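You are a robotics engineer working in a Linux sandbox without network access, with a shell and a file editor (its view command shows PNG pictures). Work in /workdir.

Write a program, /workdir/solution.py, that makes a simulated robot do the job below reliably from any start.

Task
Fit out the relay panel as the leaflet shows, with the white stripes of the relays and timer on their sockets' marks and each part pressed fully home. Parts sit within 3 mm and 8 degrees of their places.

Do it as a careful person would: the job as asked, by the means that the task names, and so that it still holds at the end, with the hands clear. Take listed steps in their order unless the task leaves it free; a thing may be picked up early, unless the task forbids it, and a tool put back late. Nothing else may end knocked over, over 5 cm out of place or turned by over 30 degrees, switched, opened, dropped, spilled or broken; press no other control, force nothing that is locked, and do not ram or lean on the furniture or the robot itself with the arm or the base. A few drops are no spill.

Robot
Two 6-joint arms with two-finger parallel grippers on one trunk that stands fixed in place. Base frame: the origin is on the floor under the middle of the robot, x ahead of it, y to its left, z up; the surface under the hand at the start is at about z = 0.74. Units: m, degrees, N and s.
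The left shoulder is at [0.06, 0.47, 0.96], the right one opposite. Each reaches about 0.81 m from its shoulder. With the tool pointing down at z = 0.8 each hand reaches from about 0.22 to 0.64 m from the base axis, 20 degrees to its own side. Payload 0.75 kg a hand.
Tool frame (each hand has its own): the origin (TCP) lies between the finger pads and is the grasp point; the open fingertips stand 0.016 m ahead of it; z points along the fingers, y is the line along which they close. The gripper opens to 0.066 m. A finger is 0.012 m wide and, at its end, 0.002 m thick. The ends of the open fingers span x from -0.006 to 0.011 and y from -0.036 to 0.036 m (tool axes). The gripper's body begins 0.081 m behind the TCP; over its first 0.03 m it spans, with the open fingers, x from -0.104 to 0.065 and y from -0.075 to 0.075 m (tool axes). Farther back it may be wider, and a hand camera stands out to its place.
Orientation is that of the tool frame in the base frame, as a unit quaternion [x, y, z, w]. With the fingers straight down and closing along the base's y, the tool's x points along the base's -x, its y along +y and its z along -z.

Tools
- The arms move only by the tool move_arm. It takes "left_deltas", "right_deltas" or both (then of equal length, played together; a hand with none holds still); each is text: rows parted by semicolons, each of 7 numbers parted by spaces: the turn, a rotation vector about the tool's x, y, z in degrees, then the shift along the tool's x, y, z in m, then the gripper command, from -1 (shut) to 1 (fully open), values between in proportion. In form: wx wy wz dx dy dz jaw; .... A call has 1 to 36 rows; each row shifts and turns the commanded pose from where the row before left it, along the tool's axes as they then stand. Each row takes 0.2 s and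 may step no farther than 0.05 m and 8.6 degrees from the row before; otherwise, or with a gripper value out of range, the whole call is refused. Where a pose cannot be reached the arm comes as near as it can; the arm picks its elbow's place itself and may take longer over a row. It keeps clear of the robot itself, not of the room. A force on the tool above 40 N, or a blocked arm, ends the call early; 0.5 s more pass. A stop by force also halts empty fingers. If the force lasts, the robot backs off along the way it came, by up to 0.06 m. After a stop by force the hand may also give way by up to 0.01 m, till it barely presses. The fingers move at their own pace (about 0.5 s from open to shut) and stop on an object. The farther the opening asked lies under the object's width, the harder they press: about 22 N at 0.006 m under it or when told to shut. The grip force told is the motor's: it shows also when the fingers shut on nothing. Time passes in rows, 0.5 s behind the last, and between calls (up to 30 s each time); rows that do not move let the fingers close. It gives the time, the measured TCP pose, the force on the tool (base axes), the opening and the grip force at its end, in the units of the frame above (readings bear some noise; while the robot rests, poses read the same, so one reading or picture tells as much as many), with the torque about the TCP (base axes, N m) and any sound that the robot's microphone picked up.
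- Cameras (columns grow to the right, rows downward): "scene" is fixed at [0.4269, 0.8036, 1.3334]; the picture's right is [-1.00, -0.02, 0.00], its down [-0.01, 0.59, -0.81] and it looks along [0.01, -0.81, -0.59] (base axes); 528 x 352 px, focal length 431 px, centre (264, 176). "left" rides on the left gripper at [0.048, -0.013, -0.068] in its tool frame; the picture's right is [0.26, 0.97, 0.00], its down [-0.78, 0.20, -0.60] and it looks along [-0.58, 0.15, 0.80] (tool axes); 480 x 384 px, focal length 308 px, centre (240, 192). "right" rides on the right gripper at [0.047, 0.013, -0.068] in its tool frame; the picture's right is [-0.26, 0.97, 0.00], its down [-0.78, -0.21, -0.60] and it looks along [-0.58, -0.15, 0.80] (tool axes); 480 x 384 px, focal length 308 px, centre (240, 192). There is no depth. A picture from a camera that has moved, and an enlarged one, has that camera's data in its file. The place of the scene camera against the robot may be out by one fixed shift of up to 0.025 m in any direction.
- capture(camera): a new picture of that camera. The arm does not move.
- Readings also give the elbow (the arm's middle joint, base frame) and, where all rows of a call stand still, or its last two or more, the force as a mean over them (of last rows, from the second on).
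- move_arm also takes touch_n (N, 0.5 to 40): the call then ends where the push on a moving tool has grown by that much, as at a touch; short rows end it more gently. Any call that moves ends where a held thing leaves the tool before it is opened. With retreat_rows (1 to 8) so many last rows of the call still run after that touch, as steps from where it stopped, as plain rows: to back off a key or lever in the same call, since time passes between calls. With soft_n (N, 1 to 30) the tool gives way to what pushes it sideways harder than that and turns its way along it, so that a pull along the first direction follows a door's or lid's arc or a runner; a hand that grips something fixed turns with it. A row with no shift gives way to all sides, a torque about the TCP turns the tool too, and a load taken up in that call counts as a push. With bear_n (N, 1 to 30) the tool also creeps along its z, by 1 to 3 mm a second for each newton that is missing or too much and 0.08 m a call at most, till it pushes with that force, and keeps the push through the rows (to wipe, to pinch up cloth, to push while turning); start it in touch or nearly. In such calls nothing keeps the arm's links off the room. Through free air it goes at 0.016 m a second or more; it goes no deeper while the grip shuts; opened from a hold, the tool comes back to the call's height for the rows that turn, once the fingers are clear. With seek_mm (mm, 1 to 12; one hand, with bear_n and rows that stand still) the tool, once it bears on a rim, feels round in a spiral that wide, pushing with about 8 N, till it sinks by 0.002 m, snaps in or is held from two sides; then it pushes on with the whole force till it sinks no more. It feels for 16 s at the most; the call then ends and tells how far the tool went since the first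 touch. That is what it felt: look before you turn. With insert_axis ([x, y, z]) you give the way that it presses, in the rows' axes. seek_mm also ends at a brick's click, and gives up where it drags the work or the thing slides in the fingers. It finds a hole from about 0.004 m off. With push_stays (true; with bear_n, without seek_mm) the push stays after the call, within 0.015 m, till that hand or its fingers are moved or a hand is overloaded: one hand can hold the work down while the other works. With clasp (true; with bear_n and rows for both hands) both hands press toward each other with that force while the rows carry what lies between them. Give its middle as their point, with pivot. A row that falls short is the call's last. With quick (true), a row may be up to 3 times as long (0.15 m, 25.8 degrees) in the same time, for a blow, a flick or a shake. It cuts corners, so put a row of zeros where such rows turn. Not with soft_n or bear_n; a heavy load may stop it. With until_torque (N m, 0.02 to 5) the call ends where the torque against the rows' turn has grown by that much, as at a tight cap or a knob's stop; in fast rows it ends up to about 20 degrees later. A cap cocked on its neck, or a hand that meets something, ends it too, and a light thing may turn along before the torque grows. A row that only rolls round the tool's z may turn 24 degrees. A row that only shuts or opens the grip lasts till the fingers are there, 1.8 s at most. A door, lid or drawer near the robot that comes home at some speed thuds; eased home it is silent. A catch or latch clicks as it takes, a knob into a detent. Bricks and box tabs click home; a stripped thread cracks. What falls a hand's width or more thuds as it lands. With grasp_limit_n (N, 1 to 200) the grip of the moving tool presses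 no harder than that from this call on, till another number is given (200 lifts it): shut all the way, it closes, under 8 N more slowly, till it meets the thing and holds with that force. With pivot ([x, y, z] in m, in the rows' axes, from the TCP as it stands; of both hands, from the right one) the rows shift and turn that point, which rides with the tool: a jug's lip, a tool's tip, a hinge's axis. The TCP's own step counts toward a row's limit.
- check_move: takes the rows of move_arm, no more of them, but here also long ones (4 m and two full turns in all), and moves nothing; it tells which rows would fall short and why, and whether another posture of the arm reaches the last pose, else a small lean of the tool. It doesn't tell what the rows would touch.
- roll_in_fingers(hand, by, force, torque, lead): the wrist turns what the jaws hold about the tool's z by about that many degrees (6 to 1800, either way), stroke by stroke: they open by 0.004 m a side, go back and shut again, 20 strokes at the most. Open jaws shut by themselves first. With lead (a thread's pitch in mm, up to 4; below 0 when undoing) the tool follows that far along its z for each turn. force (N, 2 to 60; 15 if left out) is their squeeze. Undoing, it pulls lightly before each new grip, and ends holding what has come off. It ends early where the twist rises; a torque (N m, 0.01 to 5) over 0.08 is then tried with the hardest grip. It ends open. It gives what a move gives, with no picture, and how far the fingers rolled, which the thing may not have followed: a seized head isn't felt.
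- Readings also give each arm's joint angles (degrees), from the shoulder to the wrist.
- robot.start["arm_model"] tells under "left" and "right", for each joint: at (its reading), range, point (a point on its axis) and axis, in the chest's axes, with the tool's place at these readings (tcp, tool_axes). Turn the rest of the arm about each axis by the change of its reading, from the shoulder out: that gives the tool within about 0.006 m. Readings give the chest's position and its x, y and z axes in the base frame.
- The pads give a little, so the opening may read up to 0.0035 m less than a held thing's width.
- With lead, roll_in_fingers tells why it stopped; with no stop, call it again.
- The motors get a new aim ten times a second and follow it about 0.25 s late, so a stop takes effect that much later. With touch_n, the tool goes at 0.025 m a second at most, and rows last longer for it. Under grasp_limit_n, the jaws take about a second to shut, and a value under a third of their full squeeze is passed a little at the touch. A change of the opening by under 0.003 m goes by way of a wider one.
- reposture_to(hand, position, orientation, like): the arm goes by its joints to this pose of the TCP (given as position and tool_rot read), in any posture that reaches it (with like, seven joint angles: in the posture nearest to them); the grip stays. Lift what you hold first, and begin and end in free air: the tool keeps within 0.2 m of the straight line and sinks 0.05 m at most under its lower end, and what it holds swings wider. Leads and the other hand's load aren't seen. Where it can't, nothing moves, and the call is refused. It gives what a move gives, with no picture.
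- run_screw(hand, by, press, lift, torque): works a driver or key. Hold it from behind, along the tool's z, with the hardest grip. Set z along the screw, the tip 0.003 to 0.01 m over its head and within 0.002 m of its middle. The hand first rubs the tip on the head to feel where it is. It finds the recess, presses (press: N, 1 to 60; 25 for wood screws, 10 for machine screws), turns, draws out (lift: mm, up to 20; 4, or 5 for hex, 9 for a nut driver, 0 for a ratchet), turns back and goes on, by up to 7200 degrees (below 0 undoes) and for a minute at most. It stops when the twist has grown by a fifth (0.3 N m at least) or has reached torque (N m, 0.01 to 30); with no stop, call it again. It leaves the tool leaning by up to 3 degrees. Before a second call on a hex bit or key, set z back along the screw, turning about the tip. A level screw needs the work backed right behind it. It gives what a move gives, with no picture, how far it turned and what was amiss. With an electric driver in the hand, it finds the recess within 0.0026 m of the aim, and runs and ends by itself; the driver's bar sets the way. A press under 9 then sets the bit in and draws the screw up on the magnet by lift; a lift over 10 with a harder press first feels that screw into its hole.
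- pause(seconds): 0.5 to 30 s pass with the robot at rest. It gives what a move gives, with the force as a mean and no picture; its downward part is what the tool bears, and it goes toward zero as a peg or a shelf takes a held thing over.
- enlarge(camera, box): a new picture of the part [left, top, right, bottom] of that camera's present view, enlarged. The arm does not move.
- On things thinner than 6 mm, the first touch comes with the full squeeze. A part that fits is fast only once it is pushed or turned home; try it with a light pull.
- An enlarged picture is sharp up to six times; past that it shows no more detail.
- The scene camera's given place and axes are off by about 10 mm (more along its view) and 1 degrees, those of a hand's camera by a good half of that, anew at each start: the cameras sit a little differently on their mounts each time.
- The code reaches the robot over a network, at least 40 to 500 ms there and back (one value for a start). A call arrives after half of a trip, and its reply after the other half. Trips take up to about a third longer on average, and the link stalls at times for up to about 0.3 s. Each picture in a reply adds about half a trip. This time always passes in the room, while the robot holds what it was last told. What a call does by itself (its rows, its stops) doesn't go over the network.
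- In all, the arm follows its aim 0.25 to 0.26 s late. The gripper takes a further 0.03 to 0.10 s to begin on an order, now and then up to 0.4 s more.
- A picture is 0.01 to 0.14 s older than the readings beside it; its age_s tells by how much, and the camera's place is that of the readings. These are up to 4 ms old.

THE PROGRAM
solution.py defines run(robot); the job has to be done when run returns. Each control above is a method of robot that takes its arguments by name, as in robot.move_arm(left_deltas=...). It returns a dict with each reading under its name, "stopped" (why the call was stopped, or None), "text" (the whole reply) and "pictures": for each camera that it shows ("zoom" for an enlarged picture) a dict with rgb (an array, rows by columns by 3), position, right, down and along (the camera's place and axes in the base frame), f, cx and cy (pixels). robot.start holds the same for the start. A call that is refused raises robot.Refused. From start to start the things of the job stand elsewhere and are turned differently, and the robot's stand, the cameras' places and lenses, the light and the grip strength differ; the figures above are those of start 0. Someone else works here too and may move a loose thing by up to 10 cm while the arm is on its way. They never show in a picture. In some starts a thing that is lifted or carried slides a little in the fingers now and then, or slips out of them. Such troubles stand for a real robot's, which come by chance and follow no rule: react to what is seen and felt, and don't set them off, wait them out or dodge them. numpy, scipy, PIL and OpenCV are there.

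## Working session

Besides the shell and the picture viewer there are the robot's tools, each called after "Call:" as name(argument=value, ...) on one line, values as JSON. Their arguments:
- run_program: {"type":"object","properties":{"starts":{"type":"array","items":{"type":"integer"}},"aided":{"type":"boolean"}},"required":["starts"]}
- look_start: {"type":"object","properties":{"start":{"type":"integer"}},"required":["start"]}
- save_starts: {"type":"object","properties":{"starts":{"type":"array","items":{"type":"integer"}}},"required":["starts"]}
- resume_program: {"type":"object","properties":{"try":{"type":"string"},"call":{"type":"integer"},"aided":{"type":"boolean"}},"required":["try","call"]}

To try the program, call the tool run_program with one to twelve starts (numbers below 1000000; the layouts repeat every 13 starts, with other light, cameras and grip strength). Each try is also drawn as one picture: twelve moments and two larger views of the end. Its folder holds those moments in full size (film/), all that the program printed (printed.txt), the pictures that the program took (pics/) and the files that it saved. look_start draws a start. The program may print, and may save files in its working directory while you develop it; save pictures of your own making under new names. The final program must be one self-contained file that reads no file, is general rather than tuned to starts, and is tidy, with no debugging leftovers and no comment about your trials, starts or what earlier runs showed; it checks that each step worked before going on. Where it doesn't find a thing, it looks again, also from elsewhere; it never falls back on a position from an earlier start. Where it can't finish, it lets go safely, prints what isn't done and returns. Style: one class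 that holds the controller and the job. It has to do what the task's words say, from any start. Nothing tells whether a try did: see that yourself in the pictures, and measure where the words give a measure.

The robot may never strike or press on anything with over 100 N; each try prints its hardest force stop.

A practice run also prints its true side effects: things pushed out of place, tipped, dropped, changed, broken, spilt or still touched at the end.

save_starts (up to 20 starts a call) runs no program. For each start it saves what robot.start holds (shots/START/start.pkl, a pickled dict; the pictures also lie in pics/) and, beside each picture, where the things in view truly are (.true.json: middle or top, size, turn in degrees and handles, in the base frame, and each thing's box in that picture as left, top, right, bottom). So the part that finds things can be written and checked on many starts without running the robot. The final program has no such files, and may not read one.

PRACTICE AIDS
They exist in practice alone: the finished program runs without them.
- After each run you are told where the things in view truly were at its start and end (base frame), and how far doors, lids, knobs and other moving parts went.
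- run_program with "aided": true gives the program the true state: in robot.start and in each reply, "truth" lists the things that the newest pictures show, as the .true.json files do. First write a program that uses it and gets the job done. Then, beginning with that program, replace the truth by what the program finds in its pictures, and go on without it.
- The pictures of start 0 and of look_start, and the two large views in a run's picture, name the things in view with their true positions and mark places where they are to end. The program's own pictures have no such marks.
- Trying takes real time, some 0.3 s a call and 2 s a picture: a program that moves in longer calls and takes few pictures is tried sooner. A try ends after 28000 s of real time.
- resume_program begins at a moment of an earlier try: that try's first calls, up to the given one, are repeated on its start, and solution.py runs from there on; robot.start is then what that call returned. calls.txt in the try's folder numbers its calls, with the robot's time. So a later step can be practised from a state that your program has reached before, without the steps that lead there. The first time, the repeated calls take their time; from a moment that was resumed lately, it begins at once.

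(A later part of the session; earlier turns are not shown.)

```bash
cd /workdir && cat src/g_control.py | head -400
```

```text
# ---------------------------------------------------------------- the controller and the job

class PanelFitter:
    """Drives the two arms and fits out the panel. A step that goes wrong raises RuntimeError and is tried anew."""

    def __init__(self, robot):
        self.robot = robot
        self.mishaps = (RuntimeError, ValueError, robot.Refused)
        self.reading = robot.start
        self.aim = {hand: self.read_pose(hand) for hand in SIDE}
        self.rows_since_aim = {hand: np.inf for hand in SIDE}
        self.bias = {hand: np.zeros(6) for hand in SIDE}
        self.jaws = {hand: FULL_OPENING for hand in SIDE}
        self.mounts = {hand: inverse(self.aim[hand]) @ camera_of(robot.start["pictures"][hand]) for hand in SIDE}
        self.balance = {hand: np.ones(3, np.float32) for hand in SIDE}
        self.errors = np.zeros(27)
        self.sightings = {hand: [] for hand in SIDE}
        self.station = make_model(STATION, 3)
        self.bench = bare_map()
        self.clutter = np.full(MAP_SIZE, TABLE + 0.2, np.float32)
        self.seats = []
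        self.parts = []
        self.latched = 0
        self.jolted = np.zeros((1, 3))
        self.searches = 0
        self.held = None
        self.at_work = None

    # ------------------------------------------------------------ what is known

    @property
    def panel(self):
        return panel_pose(self.errors)

    @property
    def fitted(self):
        return [part for part in self.parts if part.get("home")]

    @property
    def fixed(self):
        """Map of the bench with the panel, the holders and the fitted parts."""
        return heights_with(self.bench, self.fitted)

    def read_pose(self, hand):
        return pose(Rotation.from_quat(self.reading[hand + "_tool_rot"]).as_matrix(),
                    self.reading[hand + "_position"])

    def opening(self, hand):
        return self.reading[hand + "_opening"]

    def listened(self, reply):
        """Counts the snap of a part that goes home and the pop of one that comes loose, and passes the reply on."""
        heard = str(reply.get("heard"))
        self.latched += heard.count("snap") - heard.count("pop")
        if "pop" in heard:
            self.jolted = np.vstack([apply(self.tool(hand), hand_points(self.opening(hand))) for hand in SIDE])
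        return reply

    def true_pose(self, hand, told):
        return forward(hand, joints(hand, told) + arm_errors(self.errors, hand)[0])

    def tool(self, hand):
        """Where the tool truly is."""
        return self.true_pose(hand, self.read_pose(hand))

    def heights(self, but=None):
        """Map of all that stands on the bench."""
        return heights_with(np.maximum(self.bench, self.clutter), others(self.parts, but, self.held))

    # ------------------------------------------------------------ moving

    def order_for(self, hand, tool):
        """The command that brings the tool to a true pose."""
        angles = joints(hand, tool)
        angles = angles - arm_errors(self.errors, hand)[0] - droop(angles)
        return forward(hand, angles.clip(-JOINT_ENDS, JOINT_ENDS))

    def play(self, hand, orders, **options):
        """Sends commanded poses as rows, with more rows between those far apart; tells whether all of them ran."""
        poses = [self.aim[hand]]
        for order in orders:
            step = offset(poses[-1], order)
            count = int(max(norm(step[:3]) / 0.045, norm(step[3:]) / np.radians(8))) + 1
            poses += list(between(poses[-1], order, np.arange(1, count + 1) / count))
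        for first in range(0, len(poses) - 1, 36):
            chunk = np.array(poses[first:first + 37])
            steps = offset(chunk[:-1], chunk[1:])
            jaw = np.full(len(steps), np.clip(2 * self.jaws[hand] / FULL_OPENING - 1, -1, 1))
            rows = np.c_[np.degrees(steps[:, 3:]), steps[:, :3], jaw]
            text = "; ".join(" ".join(f"{value:.6f}" for value in row) for row in rows)
            self.reading = self.listened(self.robot.move_arm(**{hand + "_deltas": text}, **options))
            self.aim[hand] = chunk[-1]
            self.rows_since_aim[hand] += len(rows)
            if self.reading["stopped"] or "short" in self.reading["text"] or options:
                self.aim[hand], self.rows_since_aim[hand] = self.read_pose(hand), np.inf
                return False
        return True

    def renew_aim(self, hand):
        """After a stop or after many rows the commanded pose is known but roughly; this sets it anew, in free air."""
        if self.rows_since_aim[hand] < 150:
            return
        order = self.order_for(hand, self.tool(hand))
        with contextlib.suppress(self.robot.Refused):
            self.reading = self.listened(self.robot.reposture_to(
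                hand=hand, position=order[:3, 3].tolist(), like=self.reading[hand + "_joint angles"],
                orientation=Rotation.from_matrix(order[:3, :3]).as_quat().tolist()))
            self.aim[hand], self.rows_since_aim[hand] = order, 0

    def set_jaws(self, hand, opening):
        if opening != self.jaws[hand]:
            self.jaws[hand] = opening
            self.play(hand, [self.aim[hand]] * 3)

    def steer(self, hand, path):
        """Moves through true poses, with the correction that the last arrivals called for."""
        bias = self.bias[hand]
        if not self.play(hand, self.order_for(hand, pose(at=bias[:3]) @ np.asarray(path) @ pose(spin(bias[3:])))):
            raise RuntimeError(self.reading["stopped"] or "the arm fell short")

    def way_to(self, hand, goal):
        """The path to a true pose: up as far as needed, across by the joints, and down."""
        start, shares = self.tool(hand), np.linspace(0, 1, 50)
        points = hand_points(max(self.jaws[hand], self.opening(hand)))
        if self.held and hand == self.at_work:
            points = np.vstack([points, apply(self.held["in_hand"], self.held["kind"]["rough"]["points"])])
        first, last = joints(hand, np.array([start, goal]))
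        across = forward(hand, first + (last - first) * shares[:, None])
        heights = self.heights().clip(TABLE + (0.055 if lacking(self.parts) else 0))
        across = shift(z=max(0.035 - headroom(padded(heights, 0.016), across, points).min(), 0)) @ across
        return np.concatenate([between(start, across[0], shares), across, between(across[-1], goal, shares)])

    def gap_on_way(self, hand, goal):
        """How near the arm would come to the other one on its way to a true pose."""
        return arms_apart(hand, self.way_to(hand, goal)[55:], self.tool(OTHER[hand])).min()

    def travel(self, hand, goal, make_room=True):
        """Takes the tool to a true pose. If the other arm is in the way, the one that is not at work draws back."""
        other = OTHER[hand]
        if make_room and self.gap_on_way(hand, goal) < (0.17 if other == self.at_work else 0.24):
            self.park(hand if other == self.at_work else other)
        self.bias[hand] = np.zeros(6)
        for _ in range(3):
            self.renew_aim(hand)
            path = paced(self.way_to(hand, goal), 0.025 if self.held and hand == self.at_work else 0.04)
            if self.play(hand, self.order_for(hand, np.array([*path, goal]))):
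                return
            if self.reading["stopped"]:
                break
        raise RuntimeError(self.reading["stopped"] or "the arm fell short")

    def park(self, hand):
        """Draws the arm back, but first the other one if that bars its way."""
        if np.abs(joints(hand, self.aim[hand]) - PARKED)[:3].max() < 10:
            return
        other, goals = OTHER[hand], {side: forward(side, PARKED) for side in SIDE}
        if self.gap_on_way(hand, goals[hand]) < min(self.gap_on_way(other, goals[other]), 0.16):
            self.travel(other, goals[other], False)
        self.travel(hand, goals[hand], False)

    def rise(self, hand):
        """Lifts the hand, at first in the plane of its fingers; tells whether it could."""
        way = finger_plane(self.tool(hand))
        steps = np.outer([4, 10, 20, 25, 25], way) + np.outer([12, 16, 20, 30, 50], UP)
        return self.play(hand, pose(at=steps * MM) @ self.aim[hand])

    def relax(self, hand):
        """Eases the command till the arm would hardly spring aside if what it touches let it go."""
        for _ in range(4):
            angles = joints(hand, self.aim[hand])
            eased = angles + 0.8 * flexing(hand, angles, self.reading[hand + "_wrist_force"])
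            step = inverse(forward(hand, angles)) @ forward(hand, eased)
            self.note("  relax", self.reading[hand + "_wrist_force"], norm(step[:3, 3]) * 1e3)
            if norm(step[:3, 3]) < 0.005:
                return
            self.play(hand, [self.aim[hand] @ step] * 5)

    def miss(self, hand, goal, point=PAD, way=UP):
        """How far a point of the tool is from its goal: sideways, as a vector, and along the way."""
        miss = apply(self.tool(hand), point[None])[0] - apply(goal, point[None])[0]
        return miss - way * (miss @ way), miss @ way

    def settle(self, hand, goal, within, tries, point=PAD, way=UP):
        """Corrects the command, step by step, till a point of the tool rests at its goal or bears on something."""
        for attempt in range(tries):
            aside, height = self.miss(hand, goal, point, way)
            askew = offset(goal, self.tool(hand))[3:]
            square = norm(askew) < np.radians(1.5) or attempt > 1
            self.note("settle", aside * 1e3, height * 1e3, askew * 57.3)
            if (square and norm(aside) < within and height < 0.0012) or self.reading[hand + "_wrist_force"][2] > 15:
                return
            self.bias[hand][:3] -= 0.7 * aside + way * (0.8 * height if height > 0.001 else 0)
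            self.bias[hand][3:] -= 0 if square else 0.7 * askew
            self.steer(hand, [goal] * 2)

    # ------------------------------------------------------------ looking

    def look(self, hand, at=None, field=0.15):
        """Takes a picture, if a point is given then of a field that wide round it, and leaves out the fingers."""
        if at is None:
            picture = self.listened(self.robot.capture(camera=hand))["pictures"][hand]
        else:
            whole = make_view(self.robot.start["pictures"][hand], self.tool(hand) @ self.mounts[hand])
            size = np.array(whole["free"].shape[::-1])
            part = (size * np.clip(field * whole["f"] / norm(whole["camera"][:3, 3] - at) / size[0], 0.17, 1)).round()
            corner = np.clip(pixels(whole, at[None])[0] - part / 2, 0, size - part).round()
            box = [int(value) for value in (*corner, *(corner + part))]
            picture = self.listened(self.robot.enlarge(camera=hand, box=box))["pictures"]["zoom"]
        view = {**make_view(picture, self.mounts[hand]), "hand": hand, "told": self.read_pose(hand)}
        view = self.placed(without(view, [(finger_solids(self.opening(hand)), np.eye(4))], 1.2))
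        other = OTHER[hand]
        return without(view, [(hand_solids(self.opening(other)), self.tool(other))] if other == self.at_work else [], 2)

    def look_from(self, hand, tool, at=None, field=0.15):
        """A list of the one view from this pose; it is empty if the arm doesn't get there."""
        try:
            self.travel(hand, tool)
        except RuntimeError:
            return []
        self.set_jaws(hand, FULL_OPENING)
        return [self.look(hand, at, field)]

    def placed(self, view):
        """The view with its camera's pose and colour balance as they are known by now."""
        hand = view["hand"]
        camera = self.true_pose(hand, view["told"]) @ nudge(arm_errors(self.errors, hand)[1]) @ self.mounts[hand]
        return {**view, "camera": camera, "balance": self.balance[hand]}

    def aligned(self, view):
        """The view with its camera put right by what it shows of the panel and the holders."""
        clear = without(view, bodies(self.parts), 1.5)
        if lookup(clear["free"], pixels(view, apply(self.panel, self.station["points"]))).sum() < 250:
            return view
        seen, _, support = refine(self.station, self.panel, [clear], (2.5, 1.5, 0.8, 0.4, 0.25), stiffness(1, 0.3))
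        self.note("   aligned", view.get("n"), support, offset(self.panel, seen) * U)
        return {**view, "camera": self.panel @ inverse(seen) @ view["camera"]} if support > 0.5 else view

    def sight_panel(self, view):
        """Finds the panel in a view and improves the calibration by it."""
        hand, rough = view["hand"], rough_panel()
        known = any(self.sightings.values())
        guess = self.panel if known else shift(0.5, 0, TABLE)
        if known and lookup(view["free"], pixels(view, apply(guess, rough["spots"]))).mean() < 0.25:
            return
        if len(self.sightings[hand]) < 6:
            yaws, reach = (np.arange(-9, 10, 3), 0.06) if known else (np.arange(-180, 180, 4), 0.3)
            scores, poses = search(rough, guess @ turn("z", yaws), [view], guess[:3, 3], reach, 0.005)
            near = combined(poses[scores.argmax()], shift(z=np.array([-0.012, 0, 0.012])),
                            *(turn(axis, [-3, 0, 3]) for axis in "xyz"))
            scores, poses = search(rough, near, [view], near[0, :3, 3], 0.02, 0.003)
            guess = poses[scores.argmax()]
        found, information, support = refine(self.station, guess, [view], (2.5, 2, 1.5, 0.7, 0.3), stiffness(20, 4))
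        self.note("sight", hand, support, offset(self.panel, found) * U)
        if support > 0.58:
            camera = inverse(found) @ view["camera"]
            change = carried(inverse(camera))
            spread = change @ np.linalg.inv(information / 20 + stiffness(50, 10)) @ change.T
            scale = np.linalg.cholesky(np.linalg.inv(spread + np.linalg.inv(stiffness(0.4, 0.1)))).T
            self.sightings[hand].append((joints(hand, view["told"]), camera, scale))
            self.errors = calibrate(self.errors, self.mounts, self.sightings)

    def scout(self, hand):
        """Looks round till the hand's camera has seen the panel twice, and measures its mount; gives the views."""
        told, best, views = self.mounts[hand], 0, []
        for reach, bearing in ((0.42, 55), (0.42, 33), (0.3, 45), (0.42, 70), (0.5, 45), (0.36, 20), (0.34, 62)):
            place = shift(*SHOULDER[hand][:2], 1.03) @ turn("z", -SIDE[hand] * bearing) @ shift(reach)
            for view in self.look_from(hand, place @ turn("y", 180)):
                if best < 0.7:
                    mount, support = find_mount({**view, "camera": told, "free": np.ones_like(view["free"])},
                                                self.opening(hand))
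                    self.note("mount", support, offset(told, mount) * U)
                    if support > best:
                        self.mounts[hand], best = mount, support
                        view = self.look(hand)
                views.append(view)
                self.sight_panel(view)
            if len(self.sightings[hand]) >= 2:
                break
        if not self.sightings[hand]:
            raise RuntimeError("the relay panel is nowhere to be seen")
        return views

    def find_panel(self):
        """Finds the panel and calibrates each arm on it; gives the views."""
        views = []
        for hand in SIDE:
            self.park(OTHER[hand])
            own = self.scout(hand)
            for tool in survey_poses(hand, self.panel):
                for view in self.look_from(hand, tool):
                    own.append(view)
                    self.sight_panel(view)
            self.balance[hand] = balance_of([self.placed(view) for view in own], self.panel)
            views += own
        raise_map(self.bench, STATION, self.panel)
        self.seats = [{"kind": kind, "pose": self.panel @ seat, "home": True} for kind, seat in steps_of_job()]
        return [self.placed(view) for view in views]

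    def search_bench(self):
        """Looks over the whole bench again, each time from other places, and every other time for all loose parts."""
        self.searches += 1
        aside, views = 0.03 * (-1) ** self.searches * (self.searches % 3 > 0), []
        if self.searches % 2 == 0:
            self.parts = self.fitted
        for hand in SIDE:
            self.park(OTHER[hand])
            for tool in survey_poses(hand, self.panel @ shift(-aside, SIDE[hand] * abs(aside))):
                views += [self.aligned(view) for view in self.look_from(hand, tool)]
        self.map_bench(views)

    def view_of(self, points, parts, views, field, elevation, distances):
        """One more view of the points, past these parts and from another side than these views; as a list."""
        site, heights = points.mean(0), heights_with(self.fixed, parts)
        shun = [view["camera"][:3, 3] for view in views]
        options = {hand: lookout(hand, self.tool(hand), points, heights, self.clutter, shun, elevation, distances)
                   for hand in SIDE}
        hand = min(SIDE, key=lambda hand: options[hand][0])
        if options[hand][0] == np.inf:
            return []
        if norm(self.tool(OTHER[hand])[:3, 3] - site) < 0.8 * field:
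            self.park(OTHER[hand])
        return [self.aligned(view) for view in self.look_from(hand, options[hand][1], site, field)]

    def inspect(self, guess, kinds):
        """Looks closely at the supposed place of a part; gives the part that is there, if it is like these kinds."""
        points, known, views = apply(guess["pose"], guess["kind"]["rough"]["points"]), others(self.parts, guess), []
        for elevation in (60, 42):
            views += self.view_of(points[::len(points) // 20], known, views, 0.15, elevation, NEAR)
        if not views:
            return None
        for fit in (fit_in_seat(seated, views) for seated in self.seats if entered(guess, seated)):
            self.seen("in seat", fit, views, guess)
            if fit["grade"] > 0.55 and fit["outline"] > 0.7 and kind_by_colour(fit, views, known) is fit["kind"]:
                return fit
        views = [unblocked(view, middle_of(guess), known) for view in views]
        best = best_fit(guess, kinds, views, self.fixed, known)
        self.seen("inspect", best, views, guess)
        if best["outline"] < outline_needed(best):
            return None
        best = self.made_sure(best, views, known)
        return None if mimicked(best, views) else best

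    def made_sure(self, part, views, known):
        """The part, after more looks at its top if it is a relay whose colour or stripe the views leave in doubt."""
        top = apply(part["pose"], np.array([(x, y, 0.054) for x in (-0.013, 0.013) for y in (-0.013, 0.013)]))
        tried = list(views)
        while in_doubt(part, views) and len(tried) < 4:
            more = self.view_of(top, known + [part], tried, 0.15, 30, NEAR)
            if not more:
                break
            tried.append(centred(more[0], part["kind"], part["pose"]))
            if grade(part["kind"], part["pose"], tried[-1:])[1] > 0.58:
                views = views + tried[-1:]
                part = with_stripe(part, views[-1:])
                if part["kind"]["colour"] != "orange":
                    part["kind"] = kind_by_colour(part, views, known)
            self.note("  more", part["stripe"], part["kind"]["colour"], len(views), len(tried))
        return part

    def take_stock(self, views):
        """Looks in the views for the parts that are lacking, and makes sure of each by a close look."""
        sites, refuted = sites_of(*cast_votes(views), self.fixed), []
        for leaning, own, any_colour, least in ((False, 8, 0, 0.55), (True, 3, 0, 0.55), (False, 16, 25, 0.3),
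                                                (True, 6, 6, 0.3)):
            patience = len(refuted) + 4
            self.note("pass", leaning, own, [kind["colour"] + kind["shape"] for kind in lacking(self.parts)])
            for guess in guesses(lacking(self.parts), sites, views, self.fixed, self.parts, leaning, own, any_colour):
                kinds = lacking(self.parts)
                if (guess["grade"] > least and len(refuted) < patience and any(kind is guess["kind"] for kind in kinds)
                        and not any(overlap(guess, part) for part in self.parts + refuted)):
                    part = self.inspect(guess, kinds)
                    (self.parts if part else refuted).append(part or guess)

    def map_bench(self, views):
        """Finds the parts and the other things on the bench in views of the whole of it."""
        def clutter():
            return clutter_of(views, [(STATION, self.panel)] + bodies(self.parts), heights_with(self.fixed, self.parts))

        self.clutter = clutter()
        self.take_stock(views)
        self.clutter = clutter()

    def follow(self, part):
        """Finds out where a part has got to: at its supposed place, or else round about it."""
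        found = self.inspect(part, [part["kind"]])
        if found:
            part.update(found)
            return
        self.parts, views = others(self.parts, part), []
        around = np.r_[middle_of(part)[:2], TABLE + 0.035] + 0.06 * turn("z", np.arange(0, 360, 45))[:, :3, 0]
        for elevation in (85, 65, 65, 60, 60):
            views += self.view_of(around, self.parts, views, 0.5, elevation, FAR)
        self.take_stock(views)

    # ------------------------------------------------------------ handling

    def widest(self, tool, opening, part):
        """The opening, made wider where there is room for that; at a cover the fingertips stay over its top."""
```

Call:
run_program(starts=[133,134,135,136,137,138,139,140,141,142,144,157])

```text
start 133: the program ran to its end; ended at 1908 s after 920 calls; force stops 0; side effects: none; picture: runs/038_start133/film.png
truly, at the start (base frame, m): orange relay middle [0.679, 0.34, 0.772], turned 41.0 degrees; grey timer middle [0.475, 0.213, 0.768], turned 90.0 degrees; green fuse middle [0.354, 0.038, 0.747], turned 82.0 degrees; green fuse middle [0.387, 0.117, 0.747], turned 51.0 degrees; red fuse middle [0.377, -0.042, 0.747], turned 172.0 degrees; clear fuse cover middle [0.543, -0.098, 0.758], turned -87.0 degrees; clear fuse cover middle [0.296, -0.13, 0.758], turned 164.0 degrees; clear fuse cover middle [0.407, -0.301, 0.758], turned 10.0 degrees; red link plug middle [0.541, 0.206, 0.759], turned 118.0 degrees; yellow link plug middle [0.66, 0.124, 0.759], turned -67.0 degrees; blue link plug middle [0.692, 0.397, 0.759], turned 175.0 degrees; black link plug middle [0.3, 0.162, 0.759], turned 163.0 degrees; blue work shirt middle [0.517, 0.623, 0.784], its own corners (two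 of the hem, then the upper outer ends) [[0.423, 0.615, 0.744], [0.527, 0.642, 0.742], [0.436, 0.494, 0.752], [0.448, 0.682, 0.741]], the middle of its top edge [0.627, 0.591, 0.744], 12% lying open; new blue coil middle [0.485, -0.36, 0.753], turned -82.0 degrees
truly, at the end (base frame, m): blue topped relay middle [0.58, 0.029, 0.785], turned -90.0 degrees; orange relay middle [0.58, 0.091, 0.785], turned -90.0 degrees; blue topped relay middle [0.58, 0.153, 0.784], turned -90.0 degrees; grey timer middle [0.58, -0.033, 0.787], turned -90.0 degrees; green fuse middle [0.489, 0.162, 0.77], turned 90.0 degrees; green fuse middle [0.489, 0.122, 0.77], turned -90.0 degrees; red fuse middle [0.489, 0.082, 0.77], turned -90.0 degrees; clear fuse cover middle [0.488, 0.082, 0.776], turned -90.0 degrees; clear fuse cover middle [0.488, 0.162, 0.776], turned -90.0 degrees; clear fuse cover middle [0.488, 0.122, 0.776], turned -91.0 degrees; red link plug middle [0.512, 0.024, 0.771], turned 90.0 degrees; yellow link plug middle [0.512, -0.036, 0.771], turned -90.0 degrees; blue link plug middle [0.468, 0.024, 0.771], turned 90.0 degrees; black link plug middle [0.468, -0.036, 0.771], turned -90.0 degrees; new blue coil middle [0.485, -0.36, 0.753], turned -82.0 degrees
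orange relay: the part slipped out of the fingers
All parts are fitted.

start 134: the program ran to its end; ended at 2028 s after 911 calls; force stops 0; side effects: none; picture: runs/038_start134/film.png
truly, at the start (base frame, m): blue topped relay middle [0.386, 0.117, 0.756], turned -84.0 degrees; orange relay middle [0.32, 0.308, 0.772], turned 23.0 degrees; blue topped relay middle [0.633, -0.003, 0.772], turned -141.0 degrees; grey timer middle [0.348, 0.241, 0.774], turned -122.0 degrees; green fuse middle [0.569, -0.213, 0.747], turned 149.0 degrees; green fuse middle [0.556, -0.106, 0.747], turned 62.0 degrees; red fuse middle [0.309, -0.12, 0.747], turned -169.0 degrees; clear fuse cover middle [0.307, -0.199, 0.758], turned -36.0 degrees; clear fuse cover middle [0.412, -0.296, 0.758], turned -145.0 degrees; clear fuse cover middle [0.338, 0.004, 0.758], turned -18.0 degrees; red link plug middle [0.416, 0.376, 0.759], turned 128.0 degrees; yellow link plug middle [0.714, 0.348, 0.759], turned -159.0 degrees; blue link plug middle [0.659, 0.174, 0.759], turned -141.0 degrees; black link plug middle [0.659, 0.308, 0.746], turned -35.0 degrees
truly, at the end (base frame, m): blue topped relay middle [0.579, 0.153, 0.785], turned -90.0 degrees; orange relay middle [0.58, 0.092, 0.785], turned -90.0 degrees; blue topped relay middle [0.579, 0.03, 0.785], turned -90.0 degrees; grey timer middle [0.58, -0.033, 0.786], turned -90.0 degrees; green fuse middle [0.489, 0.162, 0.77], turned 90.0 degrees; green fuse middle [0.489, 0.122, 0.77], turned 90.0 degrees; red fuse middle [0.489, 0.082, 0.77], turned -90.0 degrees; clear fuse cover middle [0.488, 0.082, 0.776], turned -90.0 degrees; clear fuse cover middle [0.488, 0.122, 0.776], turned -90.0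 degrees; clear fuse cover middle [0.488, 0.162, 0.776], turned -90.0 degrees; red link plug middle [0.512, 0.024, 0.771], turned -90.0 degrees; yellow link plug middle [0.512, -0.036, 0.771], turned 90.0 degrees; blue link plug middle [0.468, 0.024, 0.771], turned -90.0 degrees; black link plug middle [0.468, -0.036, 0.771], turned -90.0 degrees
All parts are fitted.

start 135: the program ran to its end; ended at 1869 s after 880 calls; force stops 0; side effects: none; picture: runs/038_start135/film.png
truly, at the start (base frame, m): blue topped relay middle [0.322, 0.125, 0.772], turned 57.0 degrees; orange relay middle [0.354, 0.022, 0.772], turned 92.0 degrees; blue topped relay middle [0.397, 0.39, 0.772], turned 51.0 degrees; grey timer middle [0.688, 0.125, 0.756], turned 177.0 degrees; green fuse middle [0.648, -0.148, 0.747], turned -70.0 degrees; green fuse middle [0.564, -0.107, 0.747], turned 65.0 degrees; red fuse middle [0.428, -0.045, 0.752], turned 104.0 degrees; clear fuse cover middle [0.562, -0.179, 0.758], turned 102.0 degrees; clear fuse cover middle [0.641, -0.079, 0.758], turned 178.0 degrees; clear fuse cover middle [0.544, -0.256, 0.758], turned 167.0 degrees; red link plug middle [0.618, 0.214, 0.762], turned 0.0 degrees; yellow link plug middle [0.383, 0.144, 0.759], turned 27.0 degrees; blue link plug middle [0.446, 0.204, 0.759], turned 46.0 degrees; black link plug middle [0.353, 0.222, 0.759], turned 50.0 degrees
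truly, at the end (base frame, m): blue topped relay middle [0.58, 0.03, 0.785], turned -90.0 degrees; orange relay middle [0.579, 0.091, 0.785], turned -90.0 degrees; blue topped relay middle [0.58, 0.153, 0.784], turned -90.0 degrees; grey timer middle [0.58, -0.033, 0.786], turned -90.0 degrees; green fuse middle [0.489, 0.122, 0.77], turned 90.0 degrees; green fuse middle [0.489, 0.162, 0.77], turned -90.0 degrees; red fuse middle [0.489, 0.082, 0.77], turned -90.0 degrees; clear fuse cover middle [0.488, 0.122, 0.776], turned -90.0 degrees; clear fuse cover middle [0.488, 0.082, 0.776], turned -90.0 degrees; clear fuse cover middle [0.488, 0.162, 0.776], turned -90.0 degrees; red link plug middle [0.512, 0.024, 0.771], turned -90.0 degrees; yellow link plug middle [0.512, -0.036, 0.771], turned 90.0 degrees; blue link plug middle [0.468, 0.024, 0.771], turned 90.0 degrees; black link plug middle [0.468, -0.036, 0.771], turned 90.0 degrees; new blue coil middle [0.485, -0.36, 0.753], turned -82.0 degrees
All parts are fitted.

start 136: the program ran to its end; ended at 1856 s after 861 calls; force stops 0; side effects: none; picture: runs/038_start136/film.png
truly, at the start (base frame, m): blue topped relay middle [0.321, 0.126, 0.772], turned 102.0 degrees; orange relay middle [0.661, 0.422, 0.772], turned -33.0 degrees; blue topped relay middle [0.588, 0.105, 0.772], turned 58.0 degrees; grey timer middle [0.628, 0.178, 0.756], turned 75.0 degrees; green fuse middle [0.346, -0.219, 0.747], turned 62.0 degrees; green fuse middle [0.328, 0.019, 0.747], turned 2.0 degrees; red fuse middle [0.451, 0.102, 0.755], turned 87.0 degrees; clear fuse cover middle [0.288, -0.037, 0.758], turned 79.0 degrees; clear fuse cover middle [0.526, -0.168, 0.758], turned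 23.0 degrees; clear fuse cover middle [0.61, -0.056, 0.758], turned -160.0 degrees; red link plug middle [0.757, 0.284, 0.759], turned -22.0 degrees; yellow link plug middle [0.38, 0.146, 0.759], turned 158.0 degrees; blue link plug middle [0.336, 0.241, 0.759], turned -22.0 degrees; black link plug middle [0.386, 0.246, 0.759], turned 60.0 degrees; new blue coil middle [0.435, -0.31, 0.753], turned -82.0 degrees
truly, at the end (base frame, m): blue topped relay middle [0.53, 0.203, 0.784], turned -90.0 degrees; orange relay middle [0.53, 0.141, 0.784], turned -90.0 degrees; blue topped relay middle [0.53, 0.08, 0.785], turned -90.0 degrees; grey timer middle [0.53, 0.017, 0.787], turned -90.0 degrees; green fuse middle [0.439, 0.172, 0.77], turned -90.0 degrees; green fuse middle [0.439, 0.212, 0.77], turned 90.0 degrees; red fuse middle [0.439, 0.132, 0.77], turned 90.0 degrees; clear fuse cover middle [0.438, 0.212, 0.776], turned -90.0 degrees; clear fuse cover middle [0.438, 0.172, 0.776], turned 91.0 degrees; clear fuse cover middle [0.438, 0.132, 0.776], turned -90.0 degrees; red link plug middle [0.462, 0.074, 0.77], turned -90.0 degrees; yellow link plug middle [0.462, 0.014, 0.771], turned 90.0 degrees; blue link plug middle [0.418, 0.074, 0.771], turned 90.0 degrees; black link plug middle [0.418, 0.014, 0.771], turned 90.0 degrees; grey arc cover middle [0.45, -0.47, 0.83], turned -90.0 degrees; red armature middle [0.45, -0.47, 0.812], turned -90.0 degrees
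All parts are fitted.

start 137: the program ran to its end; ended at 1846 s after 865 calls; force stops 0; side effects: none; picture: runs/038_start137/film.png
truly, at the start (base frame, m): blue topped relay middle [0.63, 0.146, 0.772], turned 98.0 degrees; orange relay middle [0.619, -0.057, 0.772], turned 84.0 degrees; blue topped relay middle [0.632, 0.074, 0.772], turned 16.0 degrees; grey timer middle [0.547, -0.06, 0.77], turned -160.0 degrees; green fuse middle [0.353, -0.236, 0.747], turned -3.0 degrees; green fuse middle [0.459, -0.538, 0.747], turned 13.0 degrees; red fuse middle [0.624, -0.114, 0.747], turned 53.0 degrees; clear fuse cover middle [0.303, -0.468, 0.758], turned 80.0 degrees; clear fuse cover middle [0.53, -0.509, 0.758], turned 143.0 degrees; clear fuse cover middle [0.615, -0.353, 0.758], turned -166.0 degrees; red link plug middle [0.347, -0.069, 0.759], turned -86.0 degrees; yellow link plug middle [0.539, -0.372, 0.759], turned -26.0 degrees; blue link plug middle [0.309, 0.071, 0.759], turned -177.0 degrees; black link plug middle [0.492, 0.127, 0.759], turned 67.0 degrees
truly, at the end (base frame, m): blue topped relay middle [0.529, -0.097, 0.785], turned -90.0 degrees; orange relay middle [0.529, -0.159, 0.785], turned -90.0 degrees; blue topped relay middle [0.53, -0.221, 0.784], turned -90.0 degrees; grey timer middle [0.53, -0.283, 0.787], turned -90.0 degrees; green fuse middle [0.439, -0.088, 0.77], turned 90.0 degrees; green fuse middle [0.439, -0.128, 0.77], turned 90.0 degrees; red fuse middle [0.439, -0.168, 0.77], turned 92.0 degrees; clear fuse cover middle [0.438, -0.128, 0.776], turned -90.0 degrees; clear fuse cover middle [0.438, -0.088, 0.776], turned 90.0 degrees; clear fuse cover middle [0.438, -0.168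, 0.776], turned -90.0 degrees; red link plug middle [0.462, -0.226, 0.771], turned -90.0 degrees; yellow link plug middle [0.462, -0.286, 0.771], turned -90.0 degrees; blue link plug middle [0.418, -0.226, 0.77], turned 90.0 degrees; black link plug middle [0.418, -0.286, 0.771], turned 90.0 degrees; blue work shirt middle [0.467, 0.373, 0.784], its own corners (two of the hem, then the upper outer ends) [[0.373, 0.365, 0.744], [0.477, 0.392, 0.742], [0.386, 0.244, 0.752], [0.398, 0.432, 0.741]], the middle of its top edge [0.577, 0.341, 0.744], 12% lying open
All parts are fitted.

start 138: the program ran to its end; ended at 1461 s after 731 calls; force stops 0; side effects: none; picture: runs/038_start138/film.png
truly, at the start (base frame, m): blue topped relay middle [0.602, -0.068, 0.772], turned 153.0 degrees; orange relay middle [0.612, 0.234, 0.772], turned -34.0 degrees; blue topped relay middle [0.582, 0.069, 0.772], turned -20.0 degrees; grey timer middle [0.33, 0.059, 0.774], turned -161.0 degrees; green fuse middle [0.526, -0.25, 0.747], turned 65.0 degrees; green fuse middle [0.369, 0.211, 0.747], turned 108.0 degrees; red fuse middle [0.275, -0.17, 0.747], turned -17.0 degrees; clear fuse cover middle [0.341, -0.259, 0.758], turned 6.0 degrees; clear fuse cover middle [0.326, -0.047, 0.758], turned 14.0 degrees; clear fuse cover middle [0.637, -0.15, 0.758], turned 42.0 degrees; red link plug middle [0.621, 0.16, 0.759], turned -109.0 degrees; yellow link plug middle [0.396, 0.374, 0.759], turned 127.0 degrees; blue link plug middle [0.309, 0.333, 0.759], turned -75.0 degrees; black link plug middle [0.485, 0.215, 0.759], turned 33.0 degrees; new blue coil middle [0.435, -0.36, 0.753], turned -82.0 degrees
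truly, at the end (base frame, m): blue topped relay middle [0.529, 0.029, 0.785], turned -90.0 degrees; orange relay middle [0.53, 0.091, 0.785], turned -90.0 degrees; blue topped relay middle [0.53, 0.153, 0.785], turned -90.0 degrees; grey timer middle [0.529, -0.033, 0.787], turned -90.0 degrees; green fuse middle [0.439, 0.122, 0.77], turned 90.0 degrees; green fuse middle [0.439, 0.162, 0.77], turned 90.0 degrees; red fuse middle [0.439, 0.082, 0.77], turned 90.0 degrees; clear fuse cover middle [0.438, 0.122, 0.776], turned 90.0 degrees; clear fuse cover middle [0.438, 0.162, 0.776], turned 90.0 degrees; clear fuse cover middle [0.438, 0.082, 0.776], turned 90.0 degrees; red link plug middle [0.462, 0.024, 0.771], turned -90.0 degrees; yellow link plug middle [0.462, -0.036, 0.771], turned -90.0 degrees; blue link plug middle [0.418, 0.024, 0.771], turned 90.0 degrees; black link plug middle [0.418, -0.035, 0.771], turned -90.0 degrees; grey arc cover middle [0.45, -0.52, 0.83], turned -90.0 degrees; new blue coil middle [0.435, -0.36, 0.753], turned -82.0 degrees
All parts are fitted.

start 139: the program ran to its end; ended at 1681 s after 791 calls; force stops 0; side effects: none; picture: runs/038_start139/film.png
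truly, at the start (base frame, m): blue topped relay middle [0.517, 0.228, 0.756], turned 22.0 degrees; orange relay middle [0.346, 0.078, 0.772], turned -147.0 degrees; blue topped relay middle [0.397, -0.061, 0.772], turned -126.0 degrees; grey timer middle [0.574, 0.024, 0.768], turned 0.0 degrees; green fuse middle [0.427, -0.147, 0.752], turned 125.0 degrees; green fuse middle [0.386, -0.424, 0.747], turned -137.0 degrees; red fuse middle [0.291, -0.246, 0.747], turned 97.0 degrees; clear fuse cover middle [0.546, -0.463, 0.758], turned 102.0 degrees; clear fuse cover middle [0.391, -0.279, 0.758], turned -45.0 degrees; clear fuse cover middle [0.611, -0.329, 0.758], turned -117.0 degrees; red link plug middle [0.309, -0.133, 0.759], turned -26.0 degrees; yellow link plug middle [0.349, -0.082, 0.759], turned -101.0 degrees; blue link plug middle [0.514, 0.012, 0.749], turned -22.0 degrees; black link plug middle [0.665, -0.153, 0.759], turned -8.0 degrees; blue work shirt middle [0.517, 0.423, 0.784], its own corners (two of the hem, then the upper outer ends) [[0.423, 0.415, 0.744], [0.527, 0.442, 0.742], [0.436, 0.294, 0.752], [0.448, 0.482, 0.741]], the middle of its top edge [0.627, 0.391, 0.744], 12% lying open
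truly, at the end (base frame, m): blue topped relay middle [0.58, -0.171, 0.785], turned -90.0 degrees; orange relay middle [0.58, -0.109, 0.784], turned -90.0 degrees; blue topped relay middle [0.58, -0.047, 0.785], turned -90.0 degrees; grey timer middle [0.58, -0.233, 0.787], turned -90.0 degrees; green fuse middle [0.489, -0.078, 0.77], turned 90.0 degrees; green fuse middle [0.489, -0.038, 0.77], turned 90.0 degrees; red fuse middle [0.489, -0.118, 0.77], turned -90.0 degrees; clear fuse cover middle [0.488, -0.078, 0.776], turned -90.0 degrees; clear fuse cover middle [0.488, -0.118, 0.776], turned 90.0 degrees; clear fuse cover middle [0.488, -0.038, 0.776], turned -90.0 degrees; red link plug middle [0.512, -0.176, 0.77], turned 90.0 degrees; yellow link plug middle [0.512, -0.236, 0.771], turned 90.0 degrees; blue link plug middle [0.468, -0.176, 0.771], turned 90.0 degrees; black link plug middle [0.468, -0.236, 0.771], turned 90.0 degrees
All parts are fitted.

start 140: the program ran to its end; ended at 1922 s after 831 calls; force stops 0; side effects: none; picture: runs/038_start140/film.png
truly, at the start (base frame, m): blue topped relay middle [0.705, 0.198, 0.772], turned 76.0 degrees; orange relay middle [0.637, 0.074, 0.772], turned -100.0 degrees; blue topped relay middle [0.411, 0.063, 0.772], turned -178.0 degrees; grey timer middle [0.316, 0.065, 0.774], turned 133.0 degrees; green fuse middle [0.609, -0.378, 0.747], turned -120.0 degrees; green fuse middle [0.311, -0.441, 0.747], turned 139.0 degrees; red fuse middle [0.359, -0.325, 0.747], turned -9.0 degrees; clear fuse cover middle [0.357, -0.078, 0.758], turned 89.0 degrees; clear fuse cover middle [0.506, -0.325, 0.758], turned -152.0 degrees; clear fuse cover middle [0.631, -0.271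, 0.758], turned 173.0 degrees; red link plug middle [0.617, 0.135, 0.759], turned -179.0 degrees; yellow link plug middle [0.587, -0.122, 0.759], turned 149.0 degrees; blue link plug middle [0.3, 0.169, 0.759], turned -135.0 degrees; black link plug middle [0.634, -0.039, 0.759], turned -71.0 degrees; new blue coil middle [0.435, -0.51, 0.753], turned -82.0 degrees; blue work shirt middle [0.467, 0.473, 0.784], its own corners (two of the hem, then the upper outer ends) [[0.373, 0.465, 0.744], [0.477, 0.492, 0.742], [0.386, 0.344, 0.752], [0.398, 0.532, 0.741]], the middle of its top edge [0.577, 0.441, 0.744], 12% lying open
truly, at the end (base frame, m): blue topped relay middle [0.529, -0.121, 0.785], turned -90.0 degrees; orange relay middle [0.53, -0.06, 0.785], turned -90.0 degrees; blue topped relay middle [0.53, 0.003, 0.785], turned -90.0 degrees; grey timer middle [0.531, -0.183, 0.787], turned -90.0 degrees; green fuse middle [0.439, 0.012, 0.77], turned -90.0 degrees; green fuse middle [0.439, -0.028, 0.77], turned -90.0 degrees; red fuse middle [0.439, -0.068, 0.77], turned 90.0 degrees; clear fuse cover middle [0.438, -0.028, 0.776], turned 90.0 degrees; clear fuse cover middle [0.438, 0.012, 0.776], turned -91.0 degrees; clear fuse cover middle [0.438, -0.068, 0.776], turned -90.0 degrees; red link plug middle [0.462, -0.126, 0.771], turned -90.0 degrees; yellow link plug middle [0.462, -0.186, 0.771], turned 90.0 degrees; blue link plug middle [0.418, -0.126, 0.771], turned -90.0 degrees; black link plug middle [0.418, -0.186, 0.771], turned -90.0 degrees; blue work shirt middle [0.467, 0.473, 0.784], its own corners (two of the hem, then the upper outer ends) [[0.373, 0.465, 0.744], [0.477, 0.492, 0.742], [0.386, 0.344, 0.752], [0.398, 0.532, 0.741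]], the middle of its top edge [0.577, 0.441, 0.744], 12% lying open
All parts are fitted.

start 141: the program ran to its end; ended at 2182 s after 1069 calls; force stops 2, the hardest at 40 N; side effects: none; picture: runs/038_start141/film.png
truly, at the start (base frame, m): blue topped relay middle [0.476, 0.066, 0.772], turned 147.0 degrees; orange relay middle [0.544, 0.375, 0.756], turned 64.0 degrees; blue topped relay middle [0.35, 0.154, 0.772], turned -117.0 degrees; grey timer middle [0.652, 0.376, 0.756], turned -16.0 degrees; green fuse middle [0.539, -0.129, 0.747], turned 88.0 degrees; green fuse middle [0.407, -0.166, 0.747], turned 35.0 degrees; red fuse middle [0.587, -0.295, 0.747], turned 16.0 degrees; clear fuse cover middle [0.446, -0.26, 0.758], turned 11.0 degrees; clear fuse cover middle [0.637, -0.188, 0.758], turned -86.0 degrees; clear fuse cover middle [0.454, -0.384, 0.758], turned -91.0 degrees; red link plug middle [0.436, 0.3, 0.759], turned 126.0 degrees; yellow link plug middle [0.654, -0.14, 0.759], turned 74.0 degrees; blue link plug middle [0.722, 0.298, 0.759], turned -64.0 degrees; black link plug middle [0.481, -0.007, 0.759], turned -111.0 degrees; new blue coil middle [0.535, -0.41, 0.753], turned -82.0 degrees
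truly, at the end (base frame, m): blue topped relay middle [0.629, 0.103, 0.785], turned -90.0 degrees; orange relay middle [0.63, 0.041, 0.785], turned -90.0 degrees; blue topped relay middle [0.63, -0.021, 0.784], turned -90.0 degrees; grey timer middle [0.63, -0.083, 0.787], turned -90.0 degrees; green fuse middle [0.539, 0.072, 0.77], turned 90.0 degrees; green fuse middle [0.539, 0.112, 0.77], turned -90.0 degrees; red fuse middle [0.539, 0.032, 0.77], turned -90.0 degrees; clear fuse cover middle [0.538, 0.072, 0.776], turned -90.0 degrees; clear fuse cover middle [0.538, 0.032, 0.776], turned -90.0 degrees; clear fuse cover middle [0.538, 0.112, 0.776], turned -90.0 degrees; red link plug middle [0.562, -0.026, 0.771], turned -90.0 degrees; yellow link plug middle [0.562, -0.086, 0.771], turned 90.0 degrees; blue link plug middle [0.518, -0.026, 0.771], turned 90.0 degrees; black link plug middle [0.518, -0.086, 0.771], turned -90.0 degrees
blue plug: stopped in row 5 (left hand): the force on the tool passed its limit at 40 N (the readings are from after the stop); the commanded pose is now the measured one
All parts are fitted.

start 142: the program ran to its end; ended at 1726 s after 829 calls; force stops 0; side effects: none; picture: runs/038_start142/film.png
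truly, at the start (base frame, m): blue topped relay middle [0.363, 0.265, 0.772], turned -129.0 degrees; orange relay middle [0.545, 0.375, 0.756], turned -116.0 degrees; blue topped relay middle [0.469, 0.212, 0.777], turned -90.0 degrees; grey timer middle [0.631, 0.119, 0.774], turned -74.0 degrees; green fuse middle [0.604, -0.155, 0.747], turned -13.0 degrees; green fuse middle [0.583, -0.335, 0.747], turned -177.0 degrees; red fuse middle [0.397, -0.136, 0.747], turned -13.0 degrees; clear fuse cover middle [0.407, 0.015, 0.758], turned -134.0 degrees; clear fuse cover middle [0.645, -0.261, 0.758], turned 4.0 degrees; clear fuse cover middle [0.331, -0.315, 0.758], turned -88.0 degrees; red link plug middle [0.67, 0.293, 0.759], turned -103.0 degrees; yellow link plug middle [0.652, -0.127, 0.759], turned 77.0 degrees; blue link plug middle [0.465, 0.15, 0.759], turned -25.0 degrees; black link plug middle [0.312, 0.066, 0.759], turned 125.0 degrees
truly, at the end (base frame, m): blue topped relay middle [0.58, -0.021, 0.785], turned -90.0 degrees; orange relay middle [0.58, 0.041, 0.785], turned -90.0 degrees; blue topped relay middle [0.58, 0.103, 0.784], turned -90.0 degrees; grey timer middle [0.58, -0.083, 0.786], turned -90.0 degrees; green fuse middle [0.489, 0.072, 0.77], turned -90.0 degrees; green fuse middle [0.489, 0.112, 0.77], turned -90.0 degrees; red fuse middle [0.489, 0.032, 0.77], turned -90.0 degrees; clear fuse cover middle [0.488, 0.112, 0.776], turned -90.0 degrees; clear fuse cover middle [0.488, 0.032, 0.776], turned 91.0 degrees; clear fuse cover middle [0.488, 0.072, 0.776], turned 90.0 degrees; red link plug middle [0.512, -0.026, 0.771], turned -90.0 degrees; yellow link plug middle [0.512, -0.086, 0.77], turned 90.0 degrees; blue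 link plug middle [0.468, -0.025, 0.771], turned -90.0 degrees; black link plug middle [0.468, -0.086, 0.771], turned 90.0 degrees
orange relay: stopped in row 6 (left hand): the held thing left the tool; the commanded pose is now the measured one
All parts are fitted.

start 144: the program ran to its end; ended at 2298 s after 985 calls; force stops 0; side effects: none; picture: runs/038_start144/film.png
truly, at the start (base frame, m): blue topped relay middle [0.389, -0.057, 0.756], turned -107.0 degrees; orange relay middle [0.371, 0.242, 0.756], turned 68.0 degrees; blue topped relay middle [0.421, -0.001, 0.772], turned -119.0 degrees; grey timer middle [0.529, 0.112, 0.774], turned 81.0 degrees; green fuse middle [0.448, -0.204, 0.747], turned 103.0 degrees; green fuse middle [0.375, -0.405, 0.747], turned -42.0 degrees; red fuse middle [0.568, -0.445, 0.747], turned 127.0 degrees; clear fuse cover middle [0.555, -0.215, 0.758], turned 99.0 degrees; clear fuse cover middle [0.616, -0.342, 0.758], turned -151.0 degrees; clear fuse cover middle [0.315, -0.221, 0.758], turned 65.0 degrees; red link plug middle [0.666, -0.129, 0.759], turned 76.0 degrees; yellow link plug middle [0.636, 0.098, 0.746], turned 119.0 degrees; blue link plug middle [0.682, 0.188, 0.759], turned 68.0 degrees; black link plug middle [0.429, 0.046, 0.751], turned 179.0 degrees; new blue coil middle [0.485, -0.46, 0.753], turned -82.0 degrees; grey arc cover middle [0.5, -0.62, 0.83], turned -90.0 degrees
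truly, at the end (base frame, m): blue topped relay middle [0.58, -0.071, 0.785], turned -90.0 degrees; orange relay middle [0.58, -0.009, 0.784], turned -90.0 degrees; blue topped relay middle [0.58, 0.053, 0.785], turned -90.0 degrees; grey timer middle [0.58, -0.133, 0.787], turned -90.0 degrees; green fuse middle [0.489, 0.022, 0.77], turned -91.0 degrees; green fuse middle [0.489, 0.062, 0.77], turned 90.0 degrees; red fuse middle [0.489, -0.018, 0.77], turned -90.0 degrees; clear fuse cover middle [0.488, 0.062, 0.776], turned 90.0 degrees; clear fuse cover middle [0.488, -0.018, 0.776], turned -90.0 degrees; clear fuse cover middle [0.488, 0.022, 0.776], turned -90.0 degrees; red link plug middle [0.512, -0.076, 0.771], turned 90.0 degrees; yellow link plug middle [0.512, -0.136, 0.771], turned -90.0 degrees; blue link plug middle [0.468, -0.076, 0.771], turned -90.0 degrees; black link plug middle [0.468, -0.136, 0.771], turned -90.0 degrees
green fuse: the jaws didn't shut on the part as they should
black plug: stopped in row 1 (left hand): the held thing left the tool; the commanded pose is now the measured one
All parts are fitted.

start 157: the program ran to its end; ended at 1805 s after 915 calls; force stops 0; side effects: none; picture: runs/038_start157/film.png
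truly, at the start (base frame, m): blue topped relay middle [0.389, -0.057, 0.756], turned -107.0 degrees; orange relay middle [0.371, 0.242, 0.756], turned 68.0 degrees; blue topped relay middle [0.421, -0.001, 0.772], turned -119.0 degrees; grey timer middle [0.529, 0.112, 0.774], turned 81.0 degrees; green fuse middle [0.448, -0.204, 0.747], turned 103.0 degrees; green fuse middle [0.375, -0.405, 0.747], turned -42.0 degrees; red fuse middle [0.568, -0.445, 0.747], turned 127.0 degrees; clear fuse cover middle [0.556, -0.215, 0.758], turned 99.0 degrees; clear fuse cover middle [0.616, -0.342, 0.758], turned -151.0 degrees; clear fuse cover middle [0.315, -0.221, 0.758], turned 65.0 degrees; red link plug middle [0.666, -0.128, 0.759], turned 76.0 degrees; yellow link plug middle [0.636, 0.098, 0.746], turned 119.0 degrees; blue link plug middle [0.682, 0.188, 0.759], turned 68.0 degrees; black link plug middle [0.429, 0.046, 0.751], turned 179.0 degrees
truly, at the end (base frame, m): blue topped relay middle [0.58, -0.071, 0.784], turned -90.0 degrees; orange relay middle [0.58, -0.009, 0.784], turned -90.0 degrees; blue topped relay middle [0.58, 0.053, 0.785], turned -90.0 degrees; grey timer middle [0.579, -0.133, 0.787], turned -90.0 degrees; green fuse middle [0.489, 0.022, 0.77], turned -90.0 degrees; green fuse middle [0.489, 0.062, 0.77], turned -90.0 degrees; red fuse middle [0.489, -0.018, 0.77], turned -90.0 degrees; clear fuse cover middle [0.488, 0.062, 0.776], turned 90.0 degrees; clear fuse cover middle [0.488, -0.018, 0.776], turned -90.0 degrees; clear fuse cover middle [0.488, 0.022, 0.776], turned -90.0 degrees; red link plug middle [0.512, -0.076, 0.771], turned 90.0 degrees; yellow link plug middle [0.512, -0.136, 0.771], turned -90.0 degrees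; blue link plug middle [0.468, -0.076, 0.771], turned -90.0 degrees; black link plug middle [0.468, -0.136, 0.771], turned -90.0 degrees
All parts are fitted.
```

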